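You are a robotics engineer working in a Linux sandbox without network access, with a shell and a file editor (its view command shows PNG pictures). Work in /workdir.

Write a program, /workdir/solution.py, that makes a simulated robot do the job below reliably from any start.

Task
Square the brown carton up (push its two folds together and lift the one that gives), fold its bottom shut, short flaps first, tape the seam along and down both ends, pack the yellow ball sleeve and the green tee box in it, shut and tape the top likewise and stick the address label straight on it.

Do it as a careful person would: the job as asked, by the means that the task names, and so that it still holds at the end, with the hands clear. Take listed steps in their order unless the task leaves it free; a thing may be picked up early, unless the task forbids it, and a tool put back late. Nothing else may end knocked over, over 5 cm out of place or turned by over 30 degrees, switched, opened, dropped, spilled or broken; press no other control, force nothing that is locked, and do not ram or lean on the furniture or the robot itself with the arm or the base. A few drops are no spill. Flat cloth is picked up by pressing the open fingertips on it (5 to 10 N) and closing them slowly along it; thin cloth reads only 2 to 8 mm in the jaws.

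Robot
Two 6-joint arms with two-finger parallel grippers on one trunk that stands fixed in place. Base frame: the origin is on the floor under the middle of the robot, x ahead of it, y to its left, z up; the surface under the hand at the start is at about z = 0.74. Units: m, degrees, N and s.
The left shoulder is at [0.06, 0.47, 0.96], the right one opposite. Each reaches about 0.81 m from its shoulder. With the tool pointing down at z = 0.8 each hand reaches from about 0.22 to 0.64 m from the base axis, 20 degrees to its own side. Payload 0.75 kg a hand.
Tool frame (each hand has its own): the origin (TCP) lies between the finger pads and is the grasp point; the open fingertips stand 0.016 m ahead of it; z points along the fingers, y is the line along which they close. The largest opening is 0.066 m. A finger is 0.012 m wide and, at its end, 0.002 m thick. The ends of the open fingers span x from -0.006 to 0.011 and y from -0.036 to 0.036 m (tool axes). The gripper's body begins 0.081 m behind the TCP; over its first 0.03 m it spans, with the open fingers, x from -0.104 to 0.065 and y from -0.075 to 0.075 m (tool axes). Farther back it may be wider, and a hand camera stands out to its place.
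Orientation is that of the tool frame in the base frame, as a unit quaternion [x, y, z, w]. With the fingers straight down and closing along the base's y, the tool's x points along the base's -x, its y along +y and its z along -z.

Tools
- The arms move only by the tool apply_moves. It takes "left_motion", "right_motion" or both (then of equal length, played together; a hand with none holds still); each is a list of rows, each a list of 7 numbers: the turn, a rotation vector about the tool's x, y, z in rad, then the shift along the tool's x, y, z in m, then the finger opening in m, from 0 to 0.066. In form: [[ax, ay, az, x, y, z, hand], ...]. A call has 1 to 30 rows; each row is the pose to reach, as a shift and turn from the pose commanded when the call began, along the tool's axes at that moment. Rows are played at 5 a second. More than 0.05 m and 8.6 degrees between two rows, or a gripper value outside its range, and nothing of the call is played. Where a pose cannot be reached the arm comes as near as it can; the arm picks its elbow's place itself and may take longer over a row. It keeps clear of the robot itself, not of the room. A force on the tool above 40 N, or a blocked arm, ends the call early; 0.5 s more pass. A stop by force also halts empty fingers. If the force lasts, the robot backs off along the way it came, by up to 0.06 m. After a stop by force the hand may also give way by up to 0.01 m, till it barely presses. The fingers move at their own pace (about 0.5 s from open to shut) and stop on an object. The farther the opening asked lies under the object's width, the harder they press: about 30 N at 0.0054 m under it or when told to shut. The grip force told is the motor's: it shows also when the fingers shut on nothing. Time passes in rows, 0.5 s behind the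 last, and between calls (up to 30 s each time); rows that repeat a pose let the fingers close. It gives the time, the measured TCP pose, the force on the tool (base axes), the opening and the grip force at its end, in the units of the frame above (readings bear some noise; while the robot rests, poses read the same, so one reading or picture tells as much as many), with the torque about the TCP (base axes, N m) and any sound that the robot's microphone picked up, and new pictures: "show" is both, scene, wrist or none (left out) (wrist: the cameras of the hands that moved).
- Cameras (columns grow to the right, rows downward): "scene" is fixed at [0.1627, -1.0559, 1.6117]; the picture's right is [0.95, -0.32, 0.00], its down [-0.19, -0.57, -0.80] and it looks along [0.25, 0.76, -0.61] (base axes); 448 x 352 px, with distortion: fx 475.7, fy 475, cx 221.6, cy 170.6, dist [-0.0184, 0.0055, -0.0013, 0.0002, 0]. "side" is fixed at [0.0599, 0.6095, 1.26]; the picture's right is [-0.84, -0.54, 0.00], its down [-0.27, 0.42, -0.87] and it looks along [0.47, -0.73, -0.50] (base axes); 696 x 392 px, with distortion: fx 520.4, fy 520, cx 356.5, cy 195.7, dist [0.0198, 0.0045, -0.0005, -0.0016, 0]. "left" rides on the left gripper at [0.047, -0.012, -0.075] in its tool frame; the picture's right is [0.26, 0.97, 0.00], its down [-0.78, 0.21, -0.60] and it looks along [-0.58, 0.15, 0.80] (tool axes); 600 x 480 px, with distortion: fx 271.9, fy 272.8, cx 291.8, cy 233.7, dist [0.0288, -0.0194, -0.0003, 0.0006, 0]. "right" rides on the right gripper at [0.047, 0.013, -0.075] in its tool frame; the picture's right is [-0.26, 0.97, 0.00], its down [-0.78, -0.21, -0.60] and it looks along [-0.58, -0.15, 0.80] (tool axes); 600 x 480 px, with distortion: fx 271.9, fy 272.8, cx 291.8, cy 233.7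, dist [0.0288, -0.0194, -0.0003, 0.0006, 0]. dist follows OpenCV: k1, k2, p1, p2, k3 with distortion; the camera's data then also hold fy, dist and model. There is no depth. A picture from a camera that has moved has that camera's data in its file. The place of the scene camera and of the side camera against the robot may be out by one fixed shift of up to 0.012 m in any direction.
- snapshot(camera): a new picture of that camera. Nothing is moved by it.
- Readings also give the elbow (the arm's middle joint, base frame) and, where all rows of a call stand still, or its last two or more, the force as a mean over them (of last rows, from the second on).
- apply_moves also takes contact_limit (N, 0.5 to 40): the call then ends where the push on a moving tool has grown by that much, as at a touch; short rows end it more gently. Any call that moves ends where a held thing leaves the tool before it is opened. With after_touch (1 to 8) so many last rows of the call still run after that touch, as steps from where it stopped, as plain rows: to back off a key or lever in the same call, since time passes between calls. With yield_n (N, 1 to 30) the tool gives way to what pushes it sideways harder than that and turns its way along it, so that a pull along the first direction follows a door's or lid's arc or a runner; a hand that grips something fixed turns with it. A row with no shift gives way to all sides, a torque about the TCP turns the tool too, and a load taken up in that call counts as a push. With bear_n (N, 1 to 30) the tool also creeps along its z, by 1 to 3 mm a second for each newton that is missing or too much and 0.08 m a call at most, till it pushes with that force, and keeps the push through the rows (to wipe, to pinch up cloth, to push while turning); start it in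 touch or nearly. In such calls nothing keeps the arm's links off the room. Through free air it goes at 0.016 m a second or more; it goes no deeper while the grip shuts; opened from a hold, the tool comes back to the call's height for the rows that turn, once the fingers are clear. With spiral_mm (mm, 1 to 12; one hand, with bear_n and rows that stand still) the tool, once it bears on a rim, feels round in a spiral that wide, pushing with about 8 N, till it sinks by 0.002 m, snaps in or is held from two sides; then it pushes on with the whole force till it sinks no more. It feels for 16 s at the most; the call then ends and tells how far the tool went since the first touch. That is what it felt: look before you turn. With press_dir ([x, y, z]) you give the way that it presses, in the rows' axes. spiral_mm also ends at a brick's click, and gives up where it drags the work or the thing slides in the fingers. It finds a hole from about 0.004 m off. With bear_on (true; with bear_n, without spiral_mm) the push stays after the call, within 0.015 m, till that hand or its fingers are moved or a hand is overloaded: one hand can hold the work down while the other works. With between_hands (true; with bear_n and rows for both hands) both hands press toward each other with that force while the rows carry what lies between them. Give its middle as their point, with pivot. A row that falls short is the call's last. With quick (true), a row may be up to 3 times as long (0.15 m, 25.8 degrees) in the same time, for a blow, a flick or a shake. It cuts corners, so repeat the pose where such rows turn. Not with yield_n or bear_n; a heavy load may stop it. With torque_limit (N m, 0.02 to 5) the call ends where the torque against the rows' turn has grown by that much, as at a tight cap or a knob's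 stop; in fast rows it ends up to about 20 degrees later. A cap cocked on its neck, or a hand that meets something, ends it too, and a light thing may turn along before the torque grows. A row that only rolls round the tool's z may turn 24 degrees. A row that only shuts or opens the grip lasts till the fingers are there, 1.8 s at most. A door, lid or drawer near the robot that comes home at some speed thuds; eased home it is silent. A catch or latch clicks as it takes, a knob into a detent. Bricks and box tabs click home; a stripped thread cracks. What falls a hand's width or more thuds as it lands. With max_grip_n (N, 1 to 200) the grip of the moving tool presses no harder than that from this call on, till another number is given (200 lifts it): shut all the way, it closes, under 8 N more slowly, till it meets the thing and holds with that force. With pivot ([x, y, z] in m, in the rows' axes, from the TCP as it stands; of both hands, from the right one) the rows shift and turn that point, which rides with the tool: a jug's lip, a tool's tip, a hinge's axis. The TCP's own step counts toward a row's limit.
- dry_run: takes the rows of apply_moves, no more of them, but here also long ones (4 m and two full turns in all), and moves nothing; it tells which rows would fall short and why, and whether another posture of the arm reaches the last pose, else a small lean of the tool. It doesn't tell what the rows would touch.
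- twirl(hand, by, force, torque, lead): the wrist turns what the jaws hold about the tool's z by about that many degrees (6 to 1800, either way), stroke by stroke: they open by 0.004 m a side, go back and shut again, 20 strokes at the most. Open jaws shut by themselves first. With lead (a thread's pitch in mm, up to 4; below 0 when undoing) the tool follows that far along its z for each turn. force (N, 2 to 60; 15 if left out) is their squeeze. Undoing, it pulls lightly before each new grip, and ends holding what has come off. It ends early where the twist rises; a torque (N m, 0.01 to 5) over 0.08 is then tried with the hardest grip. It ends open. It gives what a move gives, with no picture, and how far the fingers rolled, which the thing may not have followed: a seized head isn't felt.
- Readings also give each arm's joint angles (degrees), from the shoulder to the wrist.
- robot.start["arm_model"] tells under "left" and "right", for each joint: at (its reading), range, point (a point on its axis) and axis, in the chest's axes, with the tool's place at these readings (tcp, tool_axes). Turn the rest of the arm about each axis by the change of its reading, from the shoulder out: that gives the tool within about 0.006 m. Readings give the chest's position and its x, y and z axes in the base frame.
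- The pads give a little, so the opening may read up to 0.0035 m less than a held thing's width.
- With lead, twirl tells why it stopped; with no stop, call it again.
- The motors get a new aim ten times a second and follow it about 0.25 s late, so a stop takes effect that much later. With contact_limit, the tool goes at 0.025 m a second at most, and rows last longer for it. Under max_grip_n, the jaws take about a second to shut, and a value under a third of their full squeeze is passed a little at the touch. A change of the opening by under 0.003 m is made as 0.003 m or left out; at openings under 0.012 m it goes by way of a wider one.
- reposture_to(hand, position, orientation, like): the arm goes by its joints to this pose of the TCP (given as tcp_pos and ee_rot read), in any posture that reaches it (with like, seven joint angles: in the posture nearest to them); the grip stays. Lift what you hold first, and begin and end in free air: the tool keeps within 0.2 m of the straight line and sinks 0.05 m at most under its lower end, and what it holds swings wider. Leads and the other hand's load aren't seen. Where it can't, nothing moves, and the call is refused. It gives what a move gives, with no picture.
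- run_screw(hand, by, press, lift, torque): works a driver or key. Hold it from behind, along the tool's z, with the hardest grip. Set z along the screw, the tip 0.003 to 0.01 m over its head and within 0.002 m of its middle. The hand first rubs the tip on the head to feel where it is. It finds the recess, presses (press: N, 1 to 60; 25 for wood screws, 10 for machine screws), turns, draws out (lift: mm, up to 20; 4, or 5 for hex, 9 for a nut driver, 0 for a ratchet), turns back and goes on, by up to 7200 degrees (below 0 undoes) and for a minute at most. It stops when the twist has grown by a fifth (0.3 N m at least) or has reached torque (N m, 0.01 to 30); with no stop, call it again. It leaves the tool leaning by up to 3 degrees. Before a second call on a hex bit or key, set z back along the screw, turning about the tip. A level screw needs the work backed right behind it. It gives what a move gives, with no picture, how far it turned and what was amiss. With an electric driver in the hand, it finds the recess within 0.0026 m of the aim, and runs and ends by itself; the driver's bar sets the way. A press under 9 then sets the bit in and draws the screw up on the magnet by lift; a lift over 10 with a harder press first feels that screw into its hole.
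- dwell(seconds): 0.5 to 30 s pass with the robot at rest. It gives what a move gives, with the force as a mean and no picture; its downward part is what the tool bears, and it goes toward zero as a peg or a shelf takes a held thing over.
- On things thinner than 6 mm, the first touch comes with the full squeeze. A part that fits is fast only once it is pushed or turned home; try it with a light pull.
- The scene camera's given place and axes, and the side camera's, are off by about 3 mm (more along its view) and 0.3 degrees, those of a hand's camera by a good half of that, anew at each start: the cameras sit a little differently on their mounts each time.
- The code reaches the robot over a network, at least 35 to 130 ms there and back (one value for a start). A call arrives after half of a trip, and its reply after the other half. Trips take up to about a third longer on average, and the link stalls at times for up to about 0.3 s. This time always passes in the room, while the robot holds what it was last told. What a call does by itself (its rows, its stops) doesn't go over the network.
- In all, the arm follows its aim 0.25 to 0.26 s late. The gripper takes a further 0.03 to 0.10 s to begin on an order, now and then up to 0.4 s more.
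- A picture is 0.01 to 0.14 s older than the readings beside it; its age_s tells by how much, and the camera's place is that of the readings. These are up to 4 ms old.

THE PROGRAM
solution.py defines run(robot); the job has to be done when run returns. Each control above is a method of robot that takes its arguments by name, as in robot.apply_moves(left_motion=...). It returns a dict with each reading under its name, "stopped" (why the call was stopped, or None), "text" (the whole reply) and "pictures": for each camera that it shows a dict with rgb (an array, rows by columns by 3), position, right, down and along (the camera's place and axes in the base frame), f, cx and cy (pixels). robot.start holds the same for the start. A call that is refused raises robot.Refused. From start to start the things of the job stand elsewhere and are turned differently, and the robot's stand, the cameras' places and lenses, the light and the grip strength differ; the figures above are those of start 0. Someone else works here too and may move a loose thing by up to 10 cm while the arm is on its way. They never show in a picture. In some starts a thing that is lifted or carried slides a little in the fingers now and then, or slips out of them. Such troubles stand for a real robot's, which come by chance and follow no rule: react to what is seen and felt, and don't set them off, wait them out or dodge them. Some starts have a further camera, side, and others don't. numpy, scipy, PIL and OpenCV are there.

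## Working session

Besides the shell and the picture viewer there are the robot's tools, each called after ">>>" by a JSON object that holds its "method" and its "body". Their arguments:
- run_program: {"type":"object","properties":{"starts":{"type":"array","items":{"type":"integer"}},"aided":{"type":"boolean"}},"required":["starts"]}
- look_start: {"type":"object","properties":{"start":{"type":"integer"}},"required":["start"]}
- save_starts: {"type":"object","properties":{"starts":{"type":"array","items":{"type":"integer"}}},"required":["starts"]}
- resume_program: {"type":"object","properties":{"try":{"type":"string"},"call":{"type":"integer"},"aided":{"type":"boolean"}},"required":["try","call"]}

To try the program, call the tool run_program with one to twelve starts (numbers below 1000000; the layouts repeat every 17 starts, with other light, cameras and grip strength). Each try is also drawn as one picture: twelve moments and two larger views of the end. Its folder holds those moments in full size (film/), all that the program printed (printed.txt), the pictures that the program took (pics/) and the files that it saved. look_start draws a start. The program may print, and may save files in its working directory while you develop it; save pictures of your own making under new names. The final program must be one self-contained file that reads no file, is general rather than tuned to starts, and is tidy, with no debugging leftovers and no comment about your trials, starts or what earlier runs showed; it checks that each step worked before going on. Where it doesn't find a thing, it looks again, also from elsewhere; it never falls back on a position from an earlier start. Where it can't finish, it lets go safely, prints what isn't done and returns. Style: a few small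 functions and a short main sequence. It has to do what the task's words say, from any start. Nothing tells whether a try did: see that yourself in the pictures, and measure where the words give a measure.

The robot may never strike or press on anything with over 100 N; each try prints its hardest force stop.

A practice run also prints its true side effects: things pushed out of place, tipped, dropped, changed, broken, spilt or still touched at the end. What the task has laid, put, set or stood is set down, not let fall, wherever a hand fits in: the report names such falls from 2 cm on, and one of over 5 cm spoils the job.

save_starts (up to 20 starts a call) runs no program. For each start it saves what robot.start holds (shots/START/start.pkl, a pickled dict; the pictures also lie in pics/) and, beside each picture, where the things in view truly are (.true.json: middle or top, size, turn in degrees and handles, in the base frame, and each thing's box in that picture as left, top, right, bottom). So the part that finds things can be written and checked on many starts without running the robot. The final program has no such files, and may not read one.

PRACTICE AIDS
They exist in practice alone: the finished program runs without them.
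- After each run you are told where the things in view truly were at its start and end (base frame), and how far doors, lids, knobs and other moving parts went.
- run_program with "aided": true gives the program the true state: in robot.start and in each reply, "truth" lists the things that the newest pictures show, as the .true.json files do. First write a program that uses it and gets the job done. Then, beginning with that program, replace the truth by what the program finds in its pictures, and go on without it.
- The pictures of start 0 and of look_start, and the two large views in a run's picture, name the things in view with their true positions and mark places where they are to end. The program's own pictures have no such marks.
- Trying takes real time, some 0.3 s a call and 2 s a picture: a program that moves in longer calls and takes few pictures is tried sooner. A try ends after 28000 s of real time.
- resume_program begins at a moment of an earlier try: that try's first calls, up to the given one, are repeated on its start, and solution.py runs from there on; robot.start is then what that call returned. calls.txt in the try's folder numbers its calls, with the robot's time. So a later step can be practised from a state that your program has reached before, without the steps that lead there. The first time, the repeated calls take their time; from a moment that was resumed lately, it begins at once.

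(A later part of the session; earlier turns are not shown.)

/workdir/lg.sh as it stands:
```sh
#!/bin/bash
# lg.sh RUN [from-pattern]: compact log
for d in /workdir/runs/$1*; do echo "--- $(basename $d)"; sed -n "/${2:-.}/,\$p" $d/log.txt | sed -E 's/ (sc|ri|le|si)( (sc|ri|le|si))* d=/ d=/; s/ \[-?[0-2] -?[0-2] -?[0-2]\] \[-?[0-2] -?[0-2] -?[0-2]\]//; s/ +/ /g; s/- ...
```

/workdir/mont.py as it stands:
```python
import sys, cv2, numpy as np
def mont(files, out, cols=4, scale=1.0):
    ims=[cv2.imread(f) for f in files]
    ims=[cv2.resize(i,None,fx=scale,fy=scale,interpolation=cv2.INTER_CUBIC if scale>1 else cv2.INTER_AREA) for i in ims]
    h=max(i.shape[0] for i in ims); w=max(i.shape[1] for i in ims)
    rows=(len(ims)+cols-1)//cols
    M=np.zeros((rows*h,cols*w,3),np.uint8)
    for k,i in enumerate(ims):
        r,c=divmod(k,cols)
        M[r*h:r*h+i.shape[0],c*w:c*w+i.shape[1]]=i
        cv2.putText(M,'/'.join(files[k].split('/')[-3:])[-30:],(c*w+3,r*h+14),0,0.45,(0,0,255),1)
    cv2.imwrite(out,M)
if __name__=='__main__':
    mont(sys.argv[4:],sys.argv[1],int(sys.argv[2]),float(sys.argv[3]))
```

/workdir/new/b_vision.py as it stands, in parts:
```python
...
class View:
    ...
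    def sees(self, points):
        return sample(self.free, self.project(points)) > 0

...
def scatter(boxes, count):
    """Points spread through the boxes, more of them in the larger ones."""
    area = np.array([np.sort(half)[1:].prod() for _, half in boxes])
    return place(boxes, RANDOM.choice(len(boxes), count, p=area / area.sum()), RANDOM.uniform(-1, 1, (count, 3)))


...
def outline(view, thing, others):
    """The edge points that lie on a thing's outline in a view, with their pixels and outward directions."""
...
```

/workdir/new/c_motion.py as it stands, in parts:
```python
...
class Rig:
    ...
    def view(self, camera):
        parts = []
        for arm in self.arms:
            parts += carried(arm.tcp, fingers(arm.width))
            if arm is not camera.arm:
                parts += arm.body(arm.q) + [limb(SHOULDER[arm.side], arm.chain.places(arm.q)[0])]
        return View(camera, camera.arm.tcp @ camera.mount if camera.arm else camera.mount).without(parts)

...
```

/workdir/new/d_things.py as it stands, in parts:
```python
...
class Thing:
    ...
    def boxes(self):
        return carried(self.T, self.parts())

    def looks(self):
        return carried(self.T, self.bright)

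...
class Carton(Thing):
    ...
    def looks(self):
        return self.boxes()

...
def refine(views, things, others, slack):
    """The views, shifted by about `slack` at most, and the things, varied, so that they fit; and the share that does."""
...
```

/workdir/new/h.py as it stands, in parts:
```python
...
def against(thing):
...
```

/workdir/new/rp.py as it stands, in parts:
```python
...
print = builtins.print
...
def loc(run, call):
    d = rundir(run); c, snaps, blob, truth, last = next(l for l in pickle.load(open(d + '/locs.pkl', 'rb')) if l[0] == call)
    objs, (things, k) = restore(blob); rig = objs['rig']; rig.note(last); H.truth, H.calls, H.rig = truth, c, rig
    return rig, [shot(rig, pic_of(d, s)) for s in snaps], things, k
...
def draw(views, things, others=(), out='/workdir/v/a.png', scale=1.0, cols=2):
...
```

View /workdir/v/a.png

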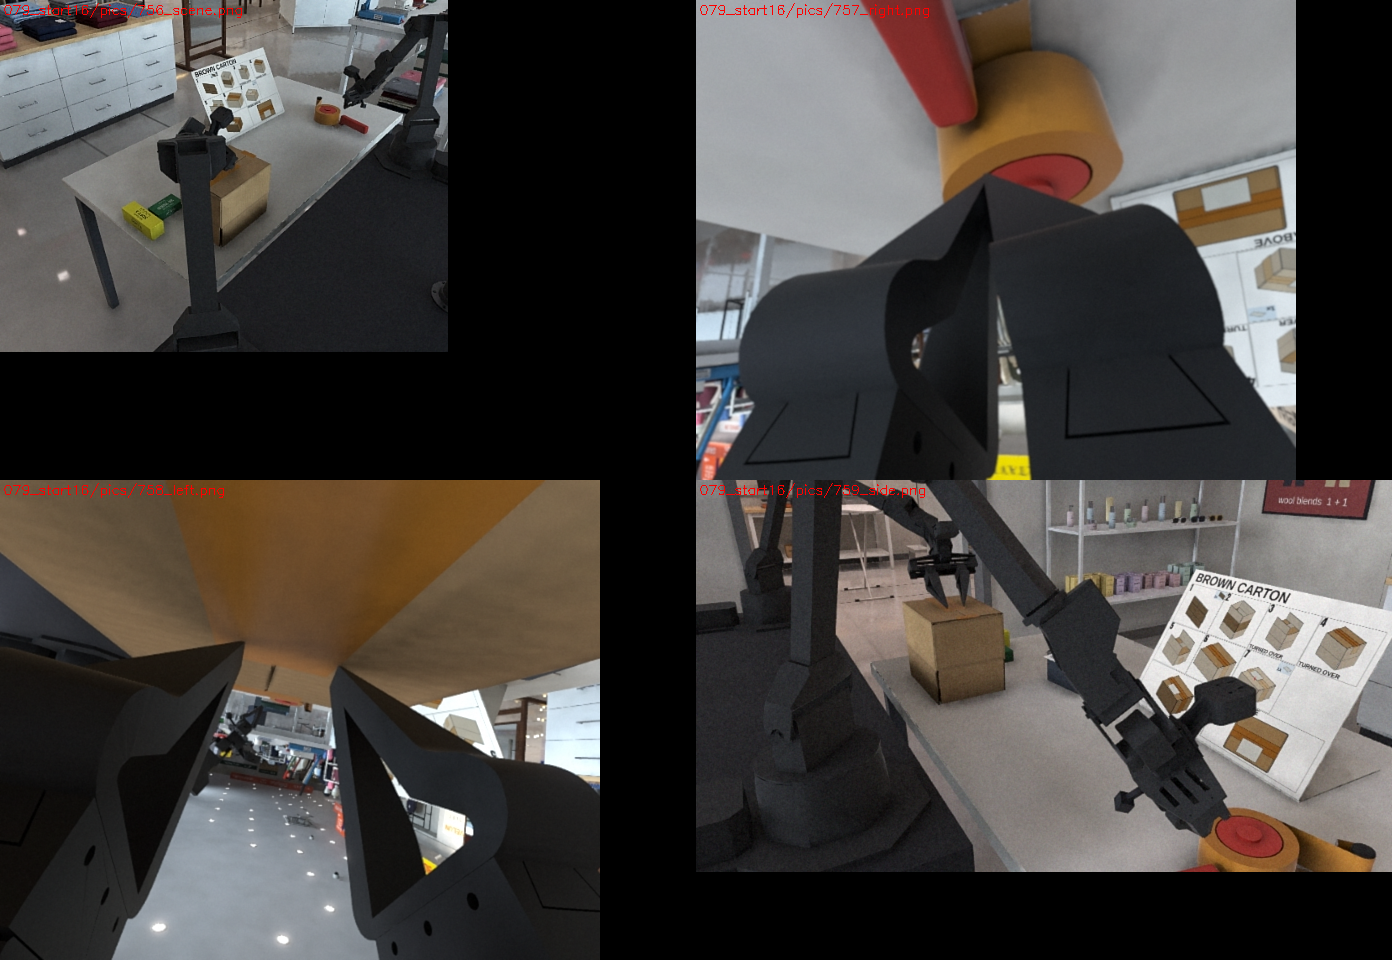

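```bash
cd /workdir; ./lg.sh 079_start9 "== 1 " | sed -n '1,22p' | cut -c1-180; ./lg.sh 079_start9 "== 17" | cut -c1-180 | head -30;  ./lg.sh 079_start5 "." | cut -c1-170 | head -70
```

```text
--- 079_start9
== 1 clear the bench #108 t=155 cpu=45
== 2 park tee box #109 t=165 cpu=54
 #113 see park/pick tee box 0.95 d=2 [-1 0 3] [0 0 0] [454 200] 28 err [4 2 0] 0 tilt 0
 l park/pick cost 0.08 [0.0, 0.0, 0.0, 0.02] [33 34 86 4 61 65]
 #116 grasp l park/pick w=48.2 f=15
 #119 STOP put_down/travel stopped (left hand): the held thing left the tool; the commanded pose is now the measured one
 l park/put_down cost 0.04 [] [ 20 22 97 4 62 -22]
Beginning a step anew, as the left arm was stopped on its way.
 l withdraw/put_down cost 0.06 [] [33 29 84 4 68 64]
 #134 see clear_bench tee box 0.15 0.99 d=170 [459 312] -41 err [4 1 0] 1 tilt 0
== 3 park ball sleeve #135 t=201 cpu=58
 #144 see park/pick ball sleeve 0.99 d=1 [389 74] 43 err [4 2 0] 0 tilt 0
 l park/pick cost 0.14 [0.0, 0.0, 0.0, 0.02] [49 39 73 4 68 95]
 #147 grasp l park/pick w=44.6 f=16
 l park/put_down cost 0.06 [] [ 10 33 75 4 72 -32]
 #161 see clear_bench/park ball sleeve 1.0 d=6 [551 375] -45 err [4 2 0] 0 tilt 0
places [360 -40] [360 30] [400 -120] 100 [551 375] -45 [459 312] -41
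== 4 square #163 t=238 cpu=62
 #171 see slide/drag 0.98 d=2 [489 -216] 136 sk 2 err [4 -1 0] 0 w2
 r slide/drag cost 0.04 [0, 0, 12, 45] [ 30 31 92 4 46 -15]
 #174 press r slide/drag [0 0 3] [0. 0. 2.]
--- 079_start9
== 17 hold #752 t=954 cpu=133
 #759 see fill/hold 0.88 d=4 [3 0 -1] [-1 0 0] [355 -39] 89 sk 90 [3 4 7 1] err [3 1 2] -1 w91 b 90 90 90 90
 l fill/hold cost 0.08 [30, 1] [ 49 10 102 34 52 -53]
 #762 grasp l fill/hold w=2.5 f=20
== 18 pack ball sleeve #766 t=970 cpu=134
 #773 see pack/pick ball sleeve 0.99 d=3 [550 374] -45 err [3 1 0] 0 tilt 0
 l pack/pick cost 0.75 [1, 29, 0] [ 6 30 93 34 37 -57]
 #776 grasp l pack/pick w=0.0 f=23
Beginning a step anew, as the left hand missed its hold.
 #787 see fill ball sleeve 0.42 0.98 d=52 [502 389] -46 err [4 1 0] -1 tilt 0
 #794 see pack/pick ball sleeve 0.98 d=2 [501 390] -45 err [3 2 0] 0 tilt 0
 l pack/pick cost 0.76 [1, 29, 0] [ 5 24 106 39 33 -65]
 #797 grasp l pack/pick w=44.6 f=16
 why: 2 of 2 options have postures
 why: 0.06 [-50] body -1 body other -64 front carton -9 front other -14
 why: 0.21 [50] body -1 body other -64 front carton -9 front other -2
 l fill/pack cost inf None False
Beginning a step anew, as the left hand has no room for its work.
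 l withdraw/put_down cost 0.07 [] [ 5 18 104 33 39 -57]
 #812 see fill ball sleeve 0.98 d=5 [500 387] -47 err [4 0 0] -1 tilt 0
 #818 see pack/pick ball sleeve 0.97 d=3 [501 389] -46 err [5 2 0] 0 tilt 0
 l pack/pick cost 0.81 [1, 29, 0] [ 5 23 106 39 33 -66]
 #821 grasp l pack/pick w=44.6 f=16
 why: 2 of 2 options have postures
 why: 0.06 [-50] body -1 body other -63 front carton -8 front other 11
 why: 0.22 [50] body -1 body other -71 front carton -8 front other -6
 l fill/pack cost inf None False
Beginning a step anew, as the left hand has no room for its work.
 l withdraw/put_down cost 0.07 [] [ 5 18 104 33 39 -58]
--- 079_start5
edges 0.200 0.394 clutter ['[650 -368 743 770 46 1025]'] [0.05, 0.88, 0.11, 0.91, 0.08, 0.82, 0.05, 0.93, 0.04, 0.99, 0.04, 0.9, 0.08, 0.94, 0.06, 0.87]
 [479 -250 746] 90 err [-3 -2 0] 0 w2
 ball sleeve [282 144 763] -111 err [-3 1 0] 0 tilt 0
 tee box [374 67 755] 92 err [-4 -1 0] -1 tilt 
 label feeder [486 17 815] 3 err [-3 -1 0] 0 tilt 
 tape gun [515 -585 769] -7 err [-3 -1 0] 0 tilt 0
== 1 clear the bench #108 t=158 cpu=42
== 2 park tee box #109 t=167 cpu=50
 #116 see park/pick tee box 0.96 d=1 [-1 0 3] [1 -1 0] [374 67] 93 err [-4 -1 0] 0 tilt 0
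 l park/pick cost 0.18 [0.0, 15.0, 180.0, 0.02] [ 49 34 88 11 48 -51]
 #119 grasp l park/pick w=48.6 f=15
 l park/put_down cost 0.06 [] [ 25 12 113 6 41 -28]
 #130 see clear_bench/park tee box 0.99 d=1 [0 0 3] [0 0 0] [431 281] 135 err [-1 -1 0] 0 tilt 0
== 3 park ball sleeve #131 t=196 cpu=55
 #136 see park/pick ball sleeve 1.0 d=1 [283 143] -111 err [-2 0 0] 0 tilt 0
 l park/pick cost 0.06 [0.0, 0.0, 0.0, 0.02] [ 56 20 107 -2 53 -58]
 #139 grasp l park/pick w=45.1 f=15
 l park/put_down cost 0.04 [] [ 38 2 122 -3 57 -10]
 #149 see clear_bench/park ball sleeve 1.0 d=1 [310 280] -45 err [-2 0 0] 0 tilt 0
places [340 -130] [330 30] [320 -295] 90 [310 280] -45 [431 281] 135
== 4 square #151 t=222 cpu=59
 #158 see slide/drag 0.99 d=2 [479 -249] 90 sk 2 err [-3 -1 0] 0 w2
 r slide/drag cost 0.05 [0, 0, 0, 45] [ 30 33 87 -5 58 -14]
 #160 press r slide/drag [0 0 1] [-4. -2. 18.]
 #167 see slide/drag 0.98 d=28 [402 -275] 88 sk 2 err [-4 -2 0] 0 w2
 #174 see slide/drag 0.97 d=1 [402 -275] 88 sk 2 err [-4 -2 0] 0 w2
 r slide/drag cost 0.01 [0, 0, 0, 45] [ 32 21 109 -5 48 -12]
 #176 press r slide/drag [0 0 0] [-5. -4. 18.]
 #183 see slide/drag 0.97 d=26 [353 -323] 85 sk 2 err [-4 -2 0] 0 w2
 #190 see slide/drag 0.97 d=1 [352 -323] 85 sk 2 err [-4 -2 0] 0 w2
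 r slide/drag cost 0.01 [0, 0, 0, 45] [ 29 11 124 -5 42 -15]
 #192 press r slide/drag [0 0 0] [-4. -2. 14.]
 #199 see slide/drag 0.98 d=17 [353 -285] 88 sk 2 err [-3 -2 0] 0 w2
 #206 see slide/drag 0.97 d=1 [353 -285] 88 sk 2 err [-4 -2 0] 0 w2
 r slide/drag cost 0.01 [0, 0, 0, 45] [ 35 14 120 -5 44 -9]
 #208 press r slide/drag [0 0 0] [-4. -3. 16.]
 #215 see slide/drag 0.97 d=8 [348 -311] 88 sk 2 err [-4 -3 0] 0 w2
 #222 see slide/drag 0.97 d=0 [348 -310] 88 sk 2 err [-4 -3 0] 0 w2
 r slide/drag cost 0.01 [0, 0, 0, 45] [ 31 12 124 -5 42 -12]
 #224 press r slide/drag [0 0 1] [-3. -1. 19.]
 #231 see slide/drag 0.98 d=13 [343 -284] 90 sk 2 err [-4 -1 0] 0 w2
 #238 see slide/drag 0.97 d=2 [344 -285] 90 sk 2 err [-4 -2 0] 0 w2
 r slide/drag cost 0.01 [0, 0, 0, 45] [ 36 13 122 -5 43 -8]
 #240 press r slide/drag [0 0 1] [-4. -2. 20.]
 #247 see slide/drag 0.97 d=8 [336 -305] 91 sk 2 err [-4 -3 0] 0 w2
 #254 see slide/drag 0.97 d=2 [336 -303] 91 sk 2 err [-4 -1 0] 0 w2
 r slide/drag cost 0.01 [0, 0, 0, 45] [ 33 11 125 -5 42 -10]
 #256 press r slide/drag [0 0 1] [-3. -2. 17.]
 #263 see slide/drag 0.98 d=8 [339 -290] 92 sk 2 err [-3 0 0] 0 w2
 #270 see slide/drag 0.97 d=2 [339 -292] 92 sk 2 err [-4 -2 0] 0 w2
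 r slide/drag cost 0.01 [0, 0, 0, 45] [ 35 12 123 -5 43 -9]
 #272 press r slide/drag [0 0 0] [-2. -3. 16.]
 #279 see slide/drag 0.96 d=9 [336 -303] 93 sk 2 err [-4 -2 0] 0 w2
Beginning a step anew, as the does not slide into place.
 #291 see 0.95 d=2 [335 -302] 93 sk 2 err [-4 -1 0] 0 w2
 #299 see slide/drag 0.96 d=2 [336 -303] 93 sk 2 err [-4 -2 0] 0 w2
 r slide/drag cost 0.07 [0, 0, 0, 45] [ 34 11 125 -5 42 -10]
 #301 press r slide/drag [0 0 1] [-1. 0. 14.]
 #308 see slide/drag 0.95 d=8 [337 -287] 94 sk 2 err [-4 0 0] 0 w2
 #315 see slide/drag 0.95 d=2 [337 -289] 94 sk 2 err [-4 -2 0] 0 w2
 r slide/drag cost 0.01 [0, 0, 0, 45] [ 36 12 123 -5 43 -8]
 #317 press r slide/drag [0 0 1] [-3. -3. 22.]
 #324 see slide/drag 0.95 d=5 [336 -300] 94 sk 2 err [-4 -3 0] 0 w2
 #331 see slide/drag 0.95 d=2 [336 -299] 94 sk 2 err [-4 -1 0] 0 w2
 r slide/drag cost 0.01 [0, 0, 0, 45] [ 34 11 125 -5 42 -10]
 #333 press r slide/drag [0 0 1] [-3. -1. 21.]
 #340 see slide/drag 0.95 d=8 [336 -289] 94 sk 2 err [-3 -1 0] 0 w2
 #347 see slide/drag 0.95 d=2 [336 -290] 94 sk 2 err [-3 -2 0] 0 w2
 r slide/drag cost 0.01 [0, 0, 0, 45] [ 36 12 124 -5 42 -8]
```

```bash
cd /workdir; ./lg.sh 079_start5 "." | cut -c1-170 | tail -22; cat new/pl.py new/mock.py; python3 mont.py v/a.png 2 1 $(ls runs/079_start5/pics/*.png | sort -t/ -k4 -n | tail -4 | grep -E "scene|side")
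```

```text
 #365 press r slide/drag [0 0 1] [-4. -1. 18.]
 #372 see slide/drag 0.94 d=9 [335 -290] 96 sk 2 err [-4 -1 0] 0 w2
 #379 see slide/drag 0.93 d=1 [334 -291] 96 sk 2 err [-4 -2 0] 0 w2
 r slide/drag cost 0.01 [0, 0, 0, 45] [ 36 12 124 -5 42 -8]
 #381 press r slide/drag [0 0 1] [-2. -2. 17.]
 #388 see slide/drag 0.93 d=6 [333 -300] 96 sk 2 err [-3 -2 0] 0 w2
 why: 1 of 1 options have postures
 why: 0.21 [] body furniture0 9 body furniture1 -4 front 9 front furniture0 -4
 l square/push_folds cost inf None False
Beginning a step anew, as the left hand has no room for its work.
 #401 see 0.93 d=2 [333 -299] 96 sk 2 err [-4 -1 0] 0 w2
 why: 1 of 1 options have postures
 why: 0.19 [] body furniture0 9 body furniture1 -4 front 9 front furniture0 -4
 l square/push_folds cost inf None False
Beginning a step anew, as the left hand has no room for its work.
 #413 see 0.93 d=0 [333 -299] 96 sk 2 err [-4 -1 0] 0 w2
 why: 1 of 1 options have postures
 why: 0.19 [] body furniture0 9 body furniture1 -5 front 9 front furniture0 -4
 l square/push_folds cost inf None False
FAILED #414 <run_path>.Failed: the left hand has no room for its work

end w2
"""Offline planning bench: rig(n) and top views."""
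import sys
_a = sys.argv; sys.argv = ['x', '13']
exec(open('/workdir/new/mock.py').read().split("run(robot)\nbuiltins")[0]); sys.argv = _a; print = builtins.print
def rig_of(k):
    global n, st; n = k; st = pickle.load(open(f'/workdir/shots/{n}/start.pkl', 'rb'))
    global robot; robot = R(); rig = Rig(robot); look_round(rig); return rig
def top(rig, extra=(), title=''):
    im = np.full((210, 390, 3), 90, np.uint8); px = lambda p: np.int32(np.column_stack([(0.55 - p[:, 1]) * 300, (0.85 - p[:, 0]) * 300]))
    def fill(bs, col, line=False):
        for b in bs:
            h = cv2.convexHull(px(corners([b]))); cv2.polylines(im, [h], True, col) if line else cv2.fillConvexPoly(im, h, col)
    fill([block([rig.near_edge, -0.8, 0], [1, rig.left_end, 1])], (225, 225, 225)); fill(rig.furniture[1:], (30, 30, 30))
    for t, col in zip((rig.carton, rig.sleeve, rig.tees, rig.feeder, rig.gun), ((150, 110, 60), (220, 220, 0), (0, 150, 0), (60, 60, 110), (200, 40, 30))): fill(t.boxes(), col)
    for bs, col in extra: fill(bs, col, True)
    cv2.putText(im, title, (3, 14), 0, 0.45, (255, 0, 255)); return im
def sheet(ims, cols=4, out='/workdir/v/a.png'):
    ims = ims + [0 * ims[0]] * (-len(ims) % cols)
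    cv2.imwrite(out, np.vstack([np.hstack(ims[k:k + cols]) for k in range(0, len(ims), cols)])[..., ::-1])
"""mock.py [-v] layouts...: kinematics-only run of the code base."""
import sys, os, pickle, glob, time, subprocess
V = '-v' in sys.argv; args = [a for a in sys.argv[1:] if a != '-v']
if len(args) > 1:
    from concurrent.futures import ThreadPoolExecutor
    for o in ThreadPoolExecutor(2).map(lambda a: subprocess.run([sys.executable, __file__, a] + ['-v'] * V, capture_output=True, text=True, env=dict(os.environ, OMP_NUM_THREADS='1', OPENBLAS_NUM_THREADS='1')), args): print(o.stdout + o.stderr[-800:], end='', flush=True)
    sys.exit()
n = int(args[0]); os.makedirs(f'/tmp/mock{n}', exist_ok=True); os.chdir(f'/tmp/mock{n}')
for f in sorted(glob.glob('/workdir/new/[a-f]_*.py')) + ['/workdir/new/h.py']: exec(compile(open(f).read(), f, 'exec'))
MOCK, VERBOSE = True, V
st = pickle.load(open(f'/workdir/shots/{n}/start.pkl', 'rb'))
class R:
    class Refused(Exception): pass
    def __init__(s): s.start = st; s.s = dict(st, stopped=None, text=''); s.q = {h: np.radians(np.delete(st[h + '_joint angles'], 2)) for h in SIDES}
    def out(s, dt):
        s.s = dict(s.s, time=s.s['time'] + dt, **{h + '_joint angles': np.insert(np.degrees(q), 2, 0) for h, q in s.q.items()}); return s.s
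    def apply_moves(s, **k):
        for h in SIDES:
            if h + '_motion' in k:
                c = Chain(h); T = c.forward(s.q[h]); rows = k[h + '_motion']
                s.q[h] = c.follow(s.q[h], [T @ pose(w[3:6], turned(w[:3])) for w in rows])[-1]; s.s[h + '_width'] = rows[-1][6] or getattr(s, 'w', 0)
        return s.out(0.5 + len(rows) / 5)
    def reposture_to(s, hand, position, orientation, like): s.q[hand] = np.radians(np.delete(like, 2)); return s.out(2)
    def dwell(s, seconds): return s.out(seconds)
robot = R()
Chain.lag = lambda *a: 0
Rig.locate = lambda *a, **k: 0.0
Rig.redder = lambda *a: 1.0
_grasp0 = Arm.grasp
def _mg(arm, T, force, least, most):
    robot.w = max((least + most) / 2, 0); _grasp0(arm, T, force, least, most); robot.w = 0
Arm.grasp = _mg
def look_round(rig):
    Ts, (rig.near_edge, rig.left_end), rig.furniture = pickle.load(open('/workdir/new/layouts.pkl', 'rb'))[n]
    things = [Carton(), cuboid("ball sleeve", YELLOW, 0.135, 0.046, 0.046), cuboid("tee box", GREEN, 0.095, 0.05, 0.03), label_feeder(), tape_gun()]
    rig.carton, rig.sleeve, rig.tees, rig.feeder, rig.gun = rig.things = [t.placed(T) for t, T in zip(things, Ts)]
    for a in rig.arms: a.repose(HOME)
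run(robot)
builtins.print(f'--- layout {n}\n' + ''.join(l for l in open('log.txt') if V or not l.startswith(('==', '   ', 'edges')) or l.startswith(('    ', '   why'))), end='')
```

View /workdir/v/a.png

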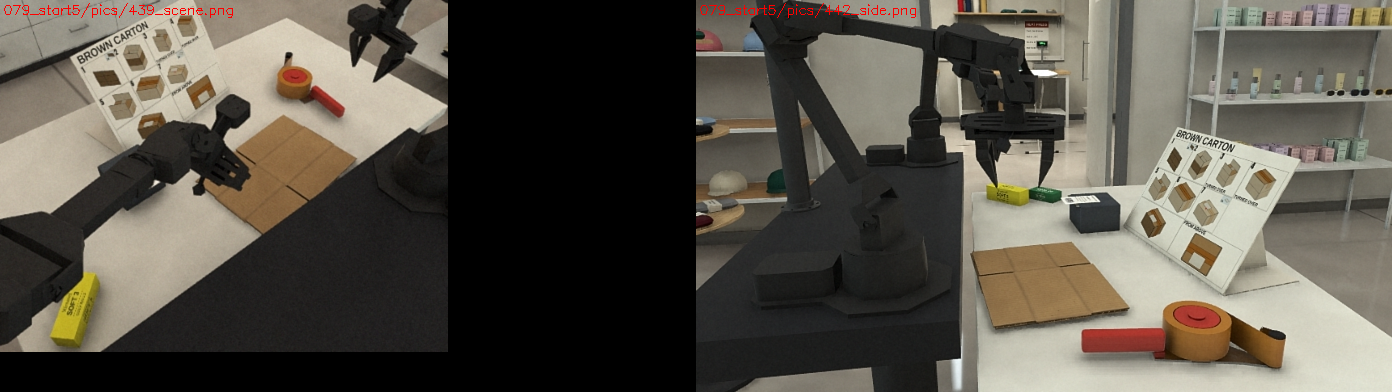

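```bash
cd /workdir; ./lg.sh 079_start0 "== 21" | cut -c1-190 | sed -n '1,20p'; ./lg.sh 079_start15 "== 21" | cut -c1-190 | sed -n '1,28p'; ./lg.sh 079_start0 "== 7" | cut -c1-190 | sed -n '1,12p'
```

```text
--- 079_start0
== 21 shut_right #736 t=920 cpu=121
 #746 see shut_right/hold 0.91 d=4 [381 34] 89 sk 90 [2 4 6 1] err [4 4 2] 0 w90 b 90 - 90 -
 l shut_right/hold cost 0.13 [30, 1] [ 40 6 109 31 56 -68]
 #749 grasp l shut_right/hold w=2.8 f=18
 #758 see shut_right/push_short 0.99 d=4 [411 -69] 91 sk 90 [2 4 7 2] err [5 2 2] 0 w90 b 90 90 90 - t 0 -1 4 0
 r shut_right/push_short cost 0.43 [15, 15, 1] [ 30 17 99 16 72 -162]
 #761 STOP shut_right/push_short stopped in row 14 (right hand): the force on the tool passed its limit at 41 N (the readings are from after th
Beginning a step anew, as a move ended early (stopped in row 14 (right hand): the force on the tool passed its limit at 41 N (the readings are from after the stop); the commanded pose is now
 #773 see shut 0.97 d=18 [420 -58] 92 sk 90 [2 5 5 1] err [4 2 2] 0 w90 b 90 90 90 -
 #779 see shut_right/hold 0.97 d=4 [420 -57] 92 sk 90 [3 6 2 0] err [4 3 2] 0 w90 b 90 90 90 -
 l shut_right/hold cost 0.07 [30, 1] [ 48 20 88 27 56 -55]
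 #782 grasp l shut_right/hold w=2.5 f=18
 #791 see shut_right/push_short 0.99 d=13 [418 -65] 92 sk 90 [2 6 1 2] err [4 3 2] 0 w90 b 90 90 90 -
 r shut_right/push_short cost 0.39 [15, 15, 1] [ 30 16 99 16 73 -162]
 r shut_right/pinch_short cost 0.24 [0.05, 20.0, -1.0] [ 45 25 84 -21 59 48]
== 22 shut_left #807 t=1004 cpu=126
 #816 see shut_left/hold 0.98 d=4 [416 -68] 91 sk 90 [ 3 90 2 1] err [3 2 2] -1 w90 b 90 90 90 - t 86 -1 1 0
 r shut_left/hold cost 0.12 [30, -1] [ 35 4 111 27 55 -74]
 #819 grasp r shut_left/hold w=2.5 f=18
--- 079_start15
== 21 shut_right #782 t=1006 cpu=124
 #791 see shut_right/hold 0.86 d=2 [457 30] 89 sk 90 [-1 0 10 0] err [5 1 2] 0 w90 b 90 90 90 -
 l shut_right/hold cost 0.13 [30, 1] [ 30 18 91 37 67 -72]
 #794 grasp l shut_right/hold w=2.7 f=20
 #805 see shut_right/push_short 0.97 d=13 [466 -45] 92 sk 90 [ 0 1 7 -1] err [5 0 0] 0 w90 b 90 90 90 - t 0 -2 7 0
 r shut_right/push_short cost 0.30 [15, 15, 1] [ 27 25 86 -159 -75 18]
 #808 STOP shut_right/push_short stopped in row 21 (right hand): the force on the tool passed its limit at 40 N (the readings are from after th
Beginning a step anew, as a move ended early (stopped in row 21 (right hand): the force on the tool passed its limit at 40 N (the readings are from after the stop); the commanded pose is now
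 #821 see shut 0.97 d=58 [494 -4] 96 sk 90 [ 0 2 5 -1] err [5 0 1] 0 w90 b 90 90 90 -
 #827 see shut_right/hold 0.95 d=3 [494 -3] 95 sk 90 [1 2 4 0] err [5 1 1] -1 w90 b 90 90 90 -
 l shut_right/hold cost 0.08 [30, 1] [ 35 22 85 33 61 -61]
 #830 grasp l shut_right/hold w=2.5 f=20
 #841 see shut_right/push_short 0.97 d=15 [467 -44] 93 sk 90 [1 2 3 0] err [5 0 2] 0 w90 b 90 90 90 - t 1 -1 3 0
 #846 see shut_right/push_short 0.98 d=1 [467 -44] 92 sk 90 err [4 0 2] -1 w90 b 90 90 90 - t 1 -1 3 0
 r shut_right/push_short cost 0.21 [15, 15, 1] [ 27 28 81 -159 -79 17]
 #849 STOP shut_right/push_short stopped in row 21 (right hand): the force on the tool passed its limit at 40 N (the readings are from after th
Beginning a step anew, as a move ended early (stopped in row 21 (right hand): the force on the tool passed its limit at 40 N (the readings are from after the stop); the commanded pose is now
 #862 see shut 0.96 d=50 [489 -8] 96 sk 90 [1 3 5 0] err [6 0 2] 0 w90 b 90 90 90 -
 #868 see shut_right/hold 0.95 d=2 [489 -8] 95 sk 90 [2 2 3 0] err [6 1 2] -1 w90 b 90 90 90 -
 l shut_right/hold cost 0.08 [30, 1] [ 36 21 87 33 59 -61]
 #871 grasp l shut_right/hold w=2.5 f=20
 #882 see shut_right/push_short 0.98 d=16 [468 -42] 92 sk 90 err [5 0 2] 0 w90 b 90 90 90 -
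 #888 see shut_right/push_short 0.98 d=1 [468 -42] 92 sk 90 [1 2 3 0] err [5 0 2] 0 w90 b 90 90 90 -
 r shut_right/push_short cost 0.20 [15, 15, 1] [ 27 28 81 -159 -78 17]
 r shut_right/pinch_short cost 0.20 [0.05, 20.0, -1.0] [ 41 35 67 -13 64 43]
== 22 shut_left #904 t=1158 cpu=135
 #913 see shut_left/hold 0.97 d=4 [468 -44] 93 sk 90 [ 2 90 3 0] err [5 0 2] 0 w90 b 90 90 90 - t 87 -1 2 0
--- 079_start0
== 7 shut_right #292 t=375 cpu=71
 #301 see shut_right/crease_short 0.95 d=13 [418 -75] 90 sk 78 err [6 3 0] 0 w78
 r shut_right/crease_short cost -1.43 [0.035, -30.0, 1.0, 42.0] [ 53 9 90 -34 70 70]
 #304 grasp r shut_right/crease_short w=2.5 f=19
 #315 see shut_right/hold 0.94 d=7 [419 -74] 89 sk 78 [-1 15 0 -2] err [4 4 0] 0 w78 b 0 14 1 -2
 l shut_right/hold cost 0.07 [30, 1] [ 49 15 81 21 63 -51]
 #318 grasp l shut_right/hold w=2.5 f=19
 #329 see shut_right/push_short 0.96 d=7 [410 -65] 90 sk 77 [-2 15 -2 -1] err [4 4 -1] 0 w78 b -2 14 0 -1
 r shut_right/push_short cost 0.16 [15, 15, 1] [ 32 9 94 16 80 -144]
 r shut_right/pinch_short cost 0.21 [0.04, 20.0, -1.0] [ 47 20 77 -23 75 62]
== 8 shut_left #344 t=446 cpu=74
```

```bash
cd /workdir/new; cat > t9.py <<'E'
from rp import *
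ims=[]
for c in (907,):
    rig, views, things, k = loc('079_start0', c)
    others=rig.boxes(*things)
    sh, seen, share = refine(views, things, others, 0.003)
    print(share, against(seen[0]), [[len(outline(v,t,others+[b for o in seen if o is not t for b in o.boxes()])[0]) for t in seen] for v in sh])
    for cam in rig.cameras: print(cam.name, rig.view(cam).sees(scatter(things[0].looks(),600)).mean())
    draw(sh,seen,others)
E
python3 t9.py
```

```text
0.47750865051903113 err [5 4 2] -0 w90 t 90 90 90 90 [[102, 64], [35, 78]]
scene 0.8666666666666667
right 0.015
left 0.56
side 0.08
```

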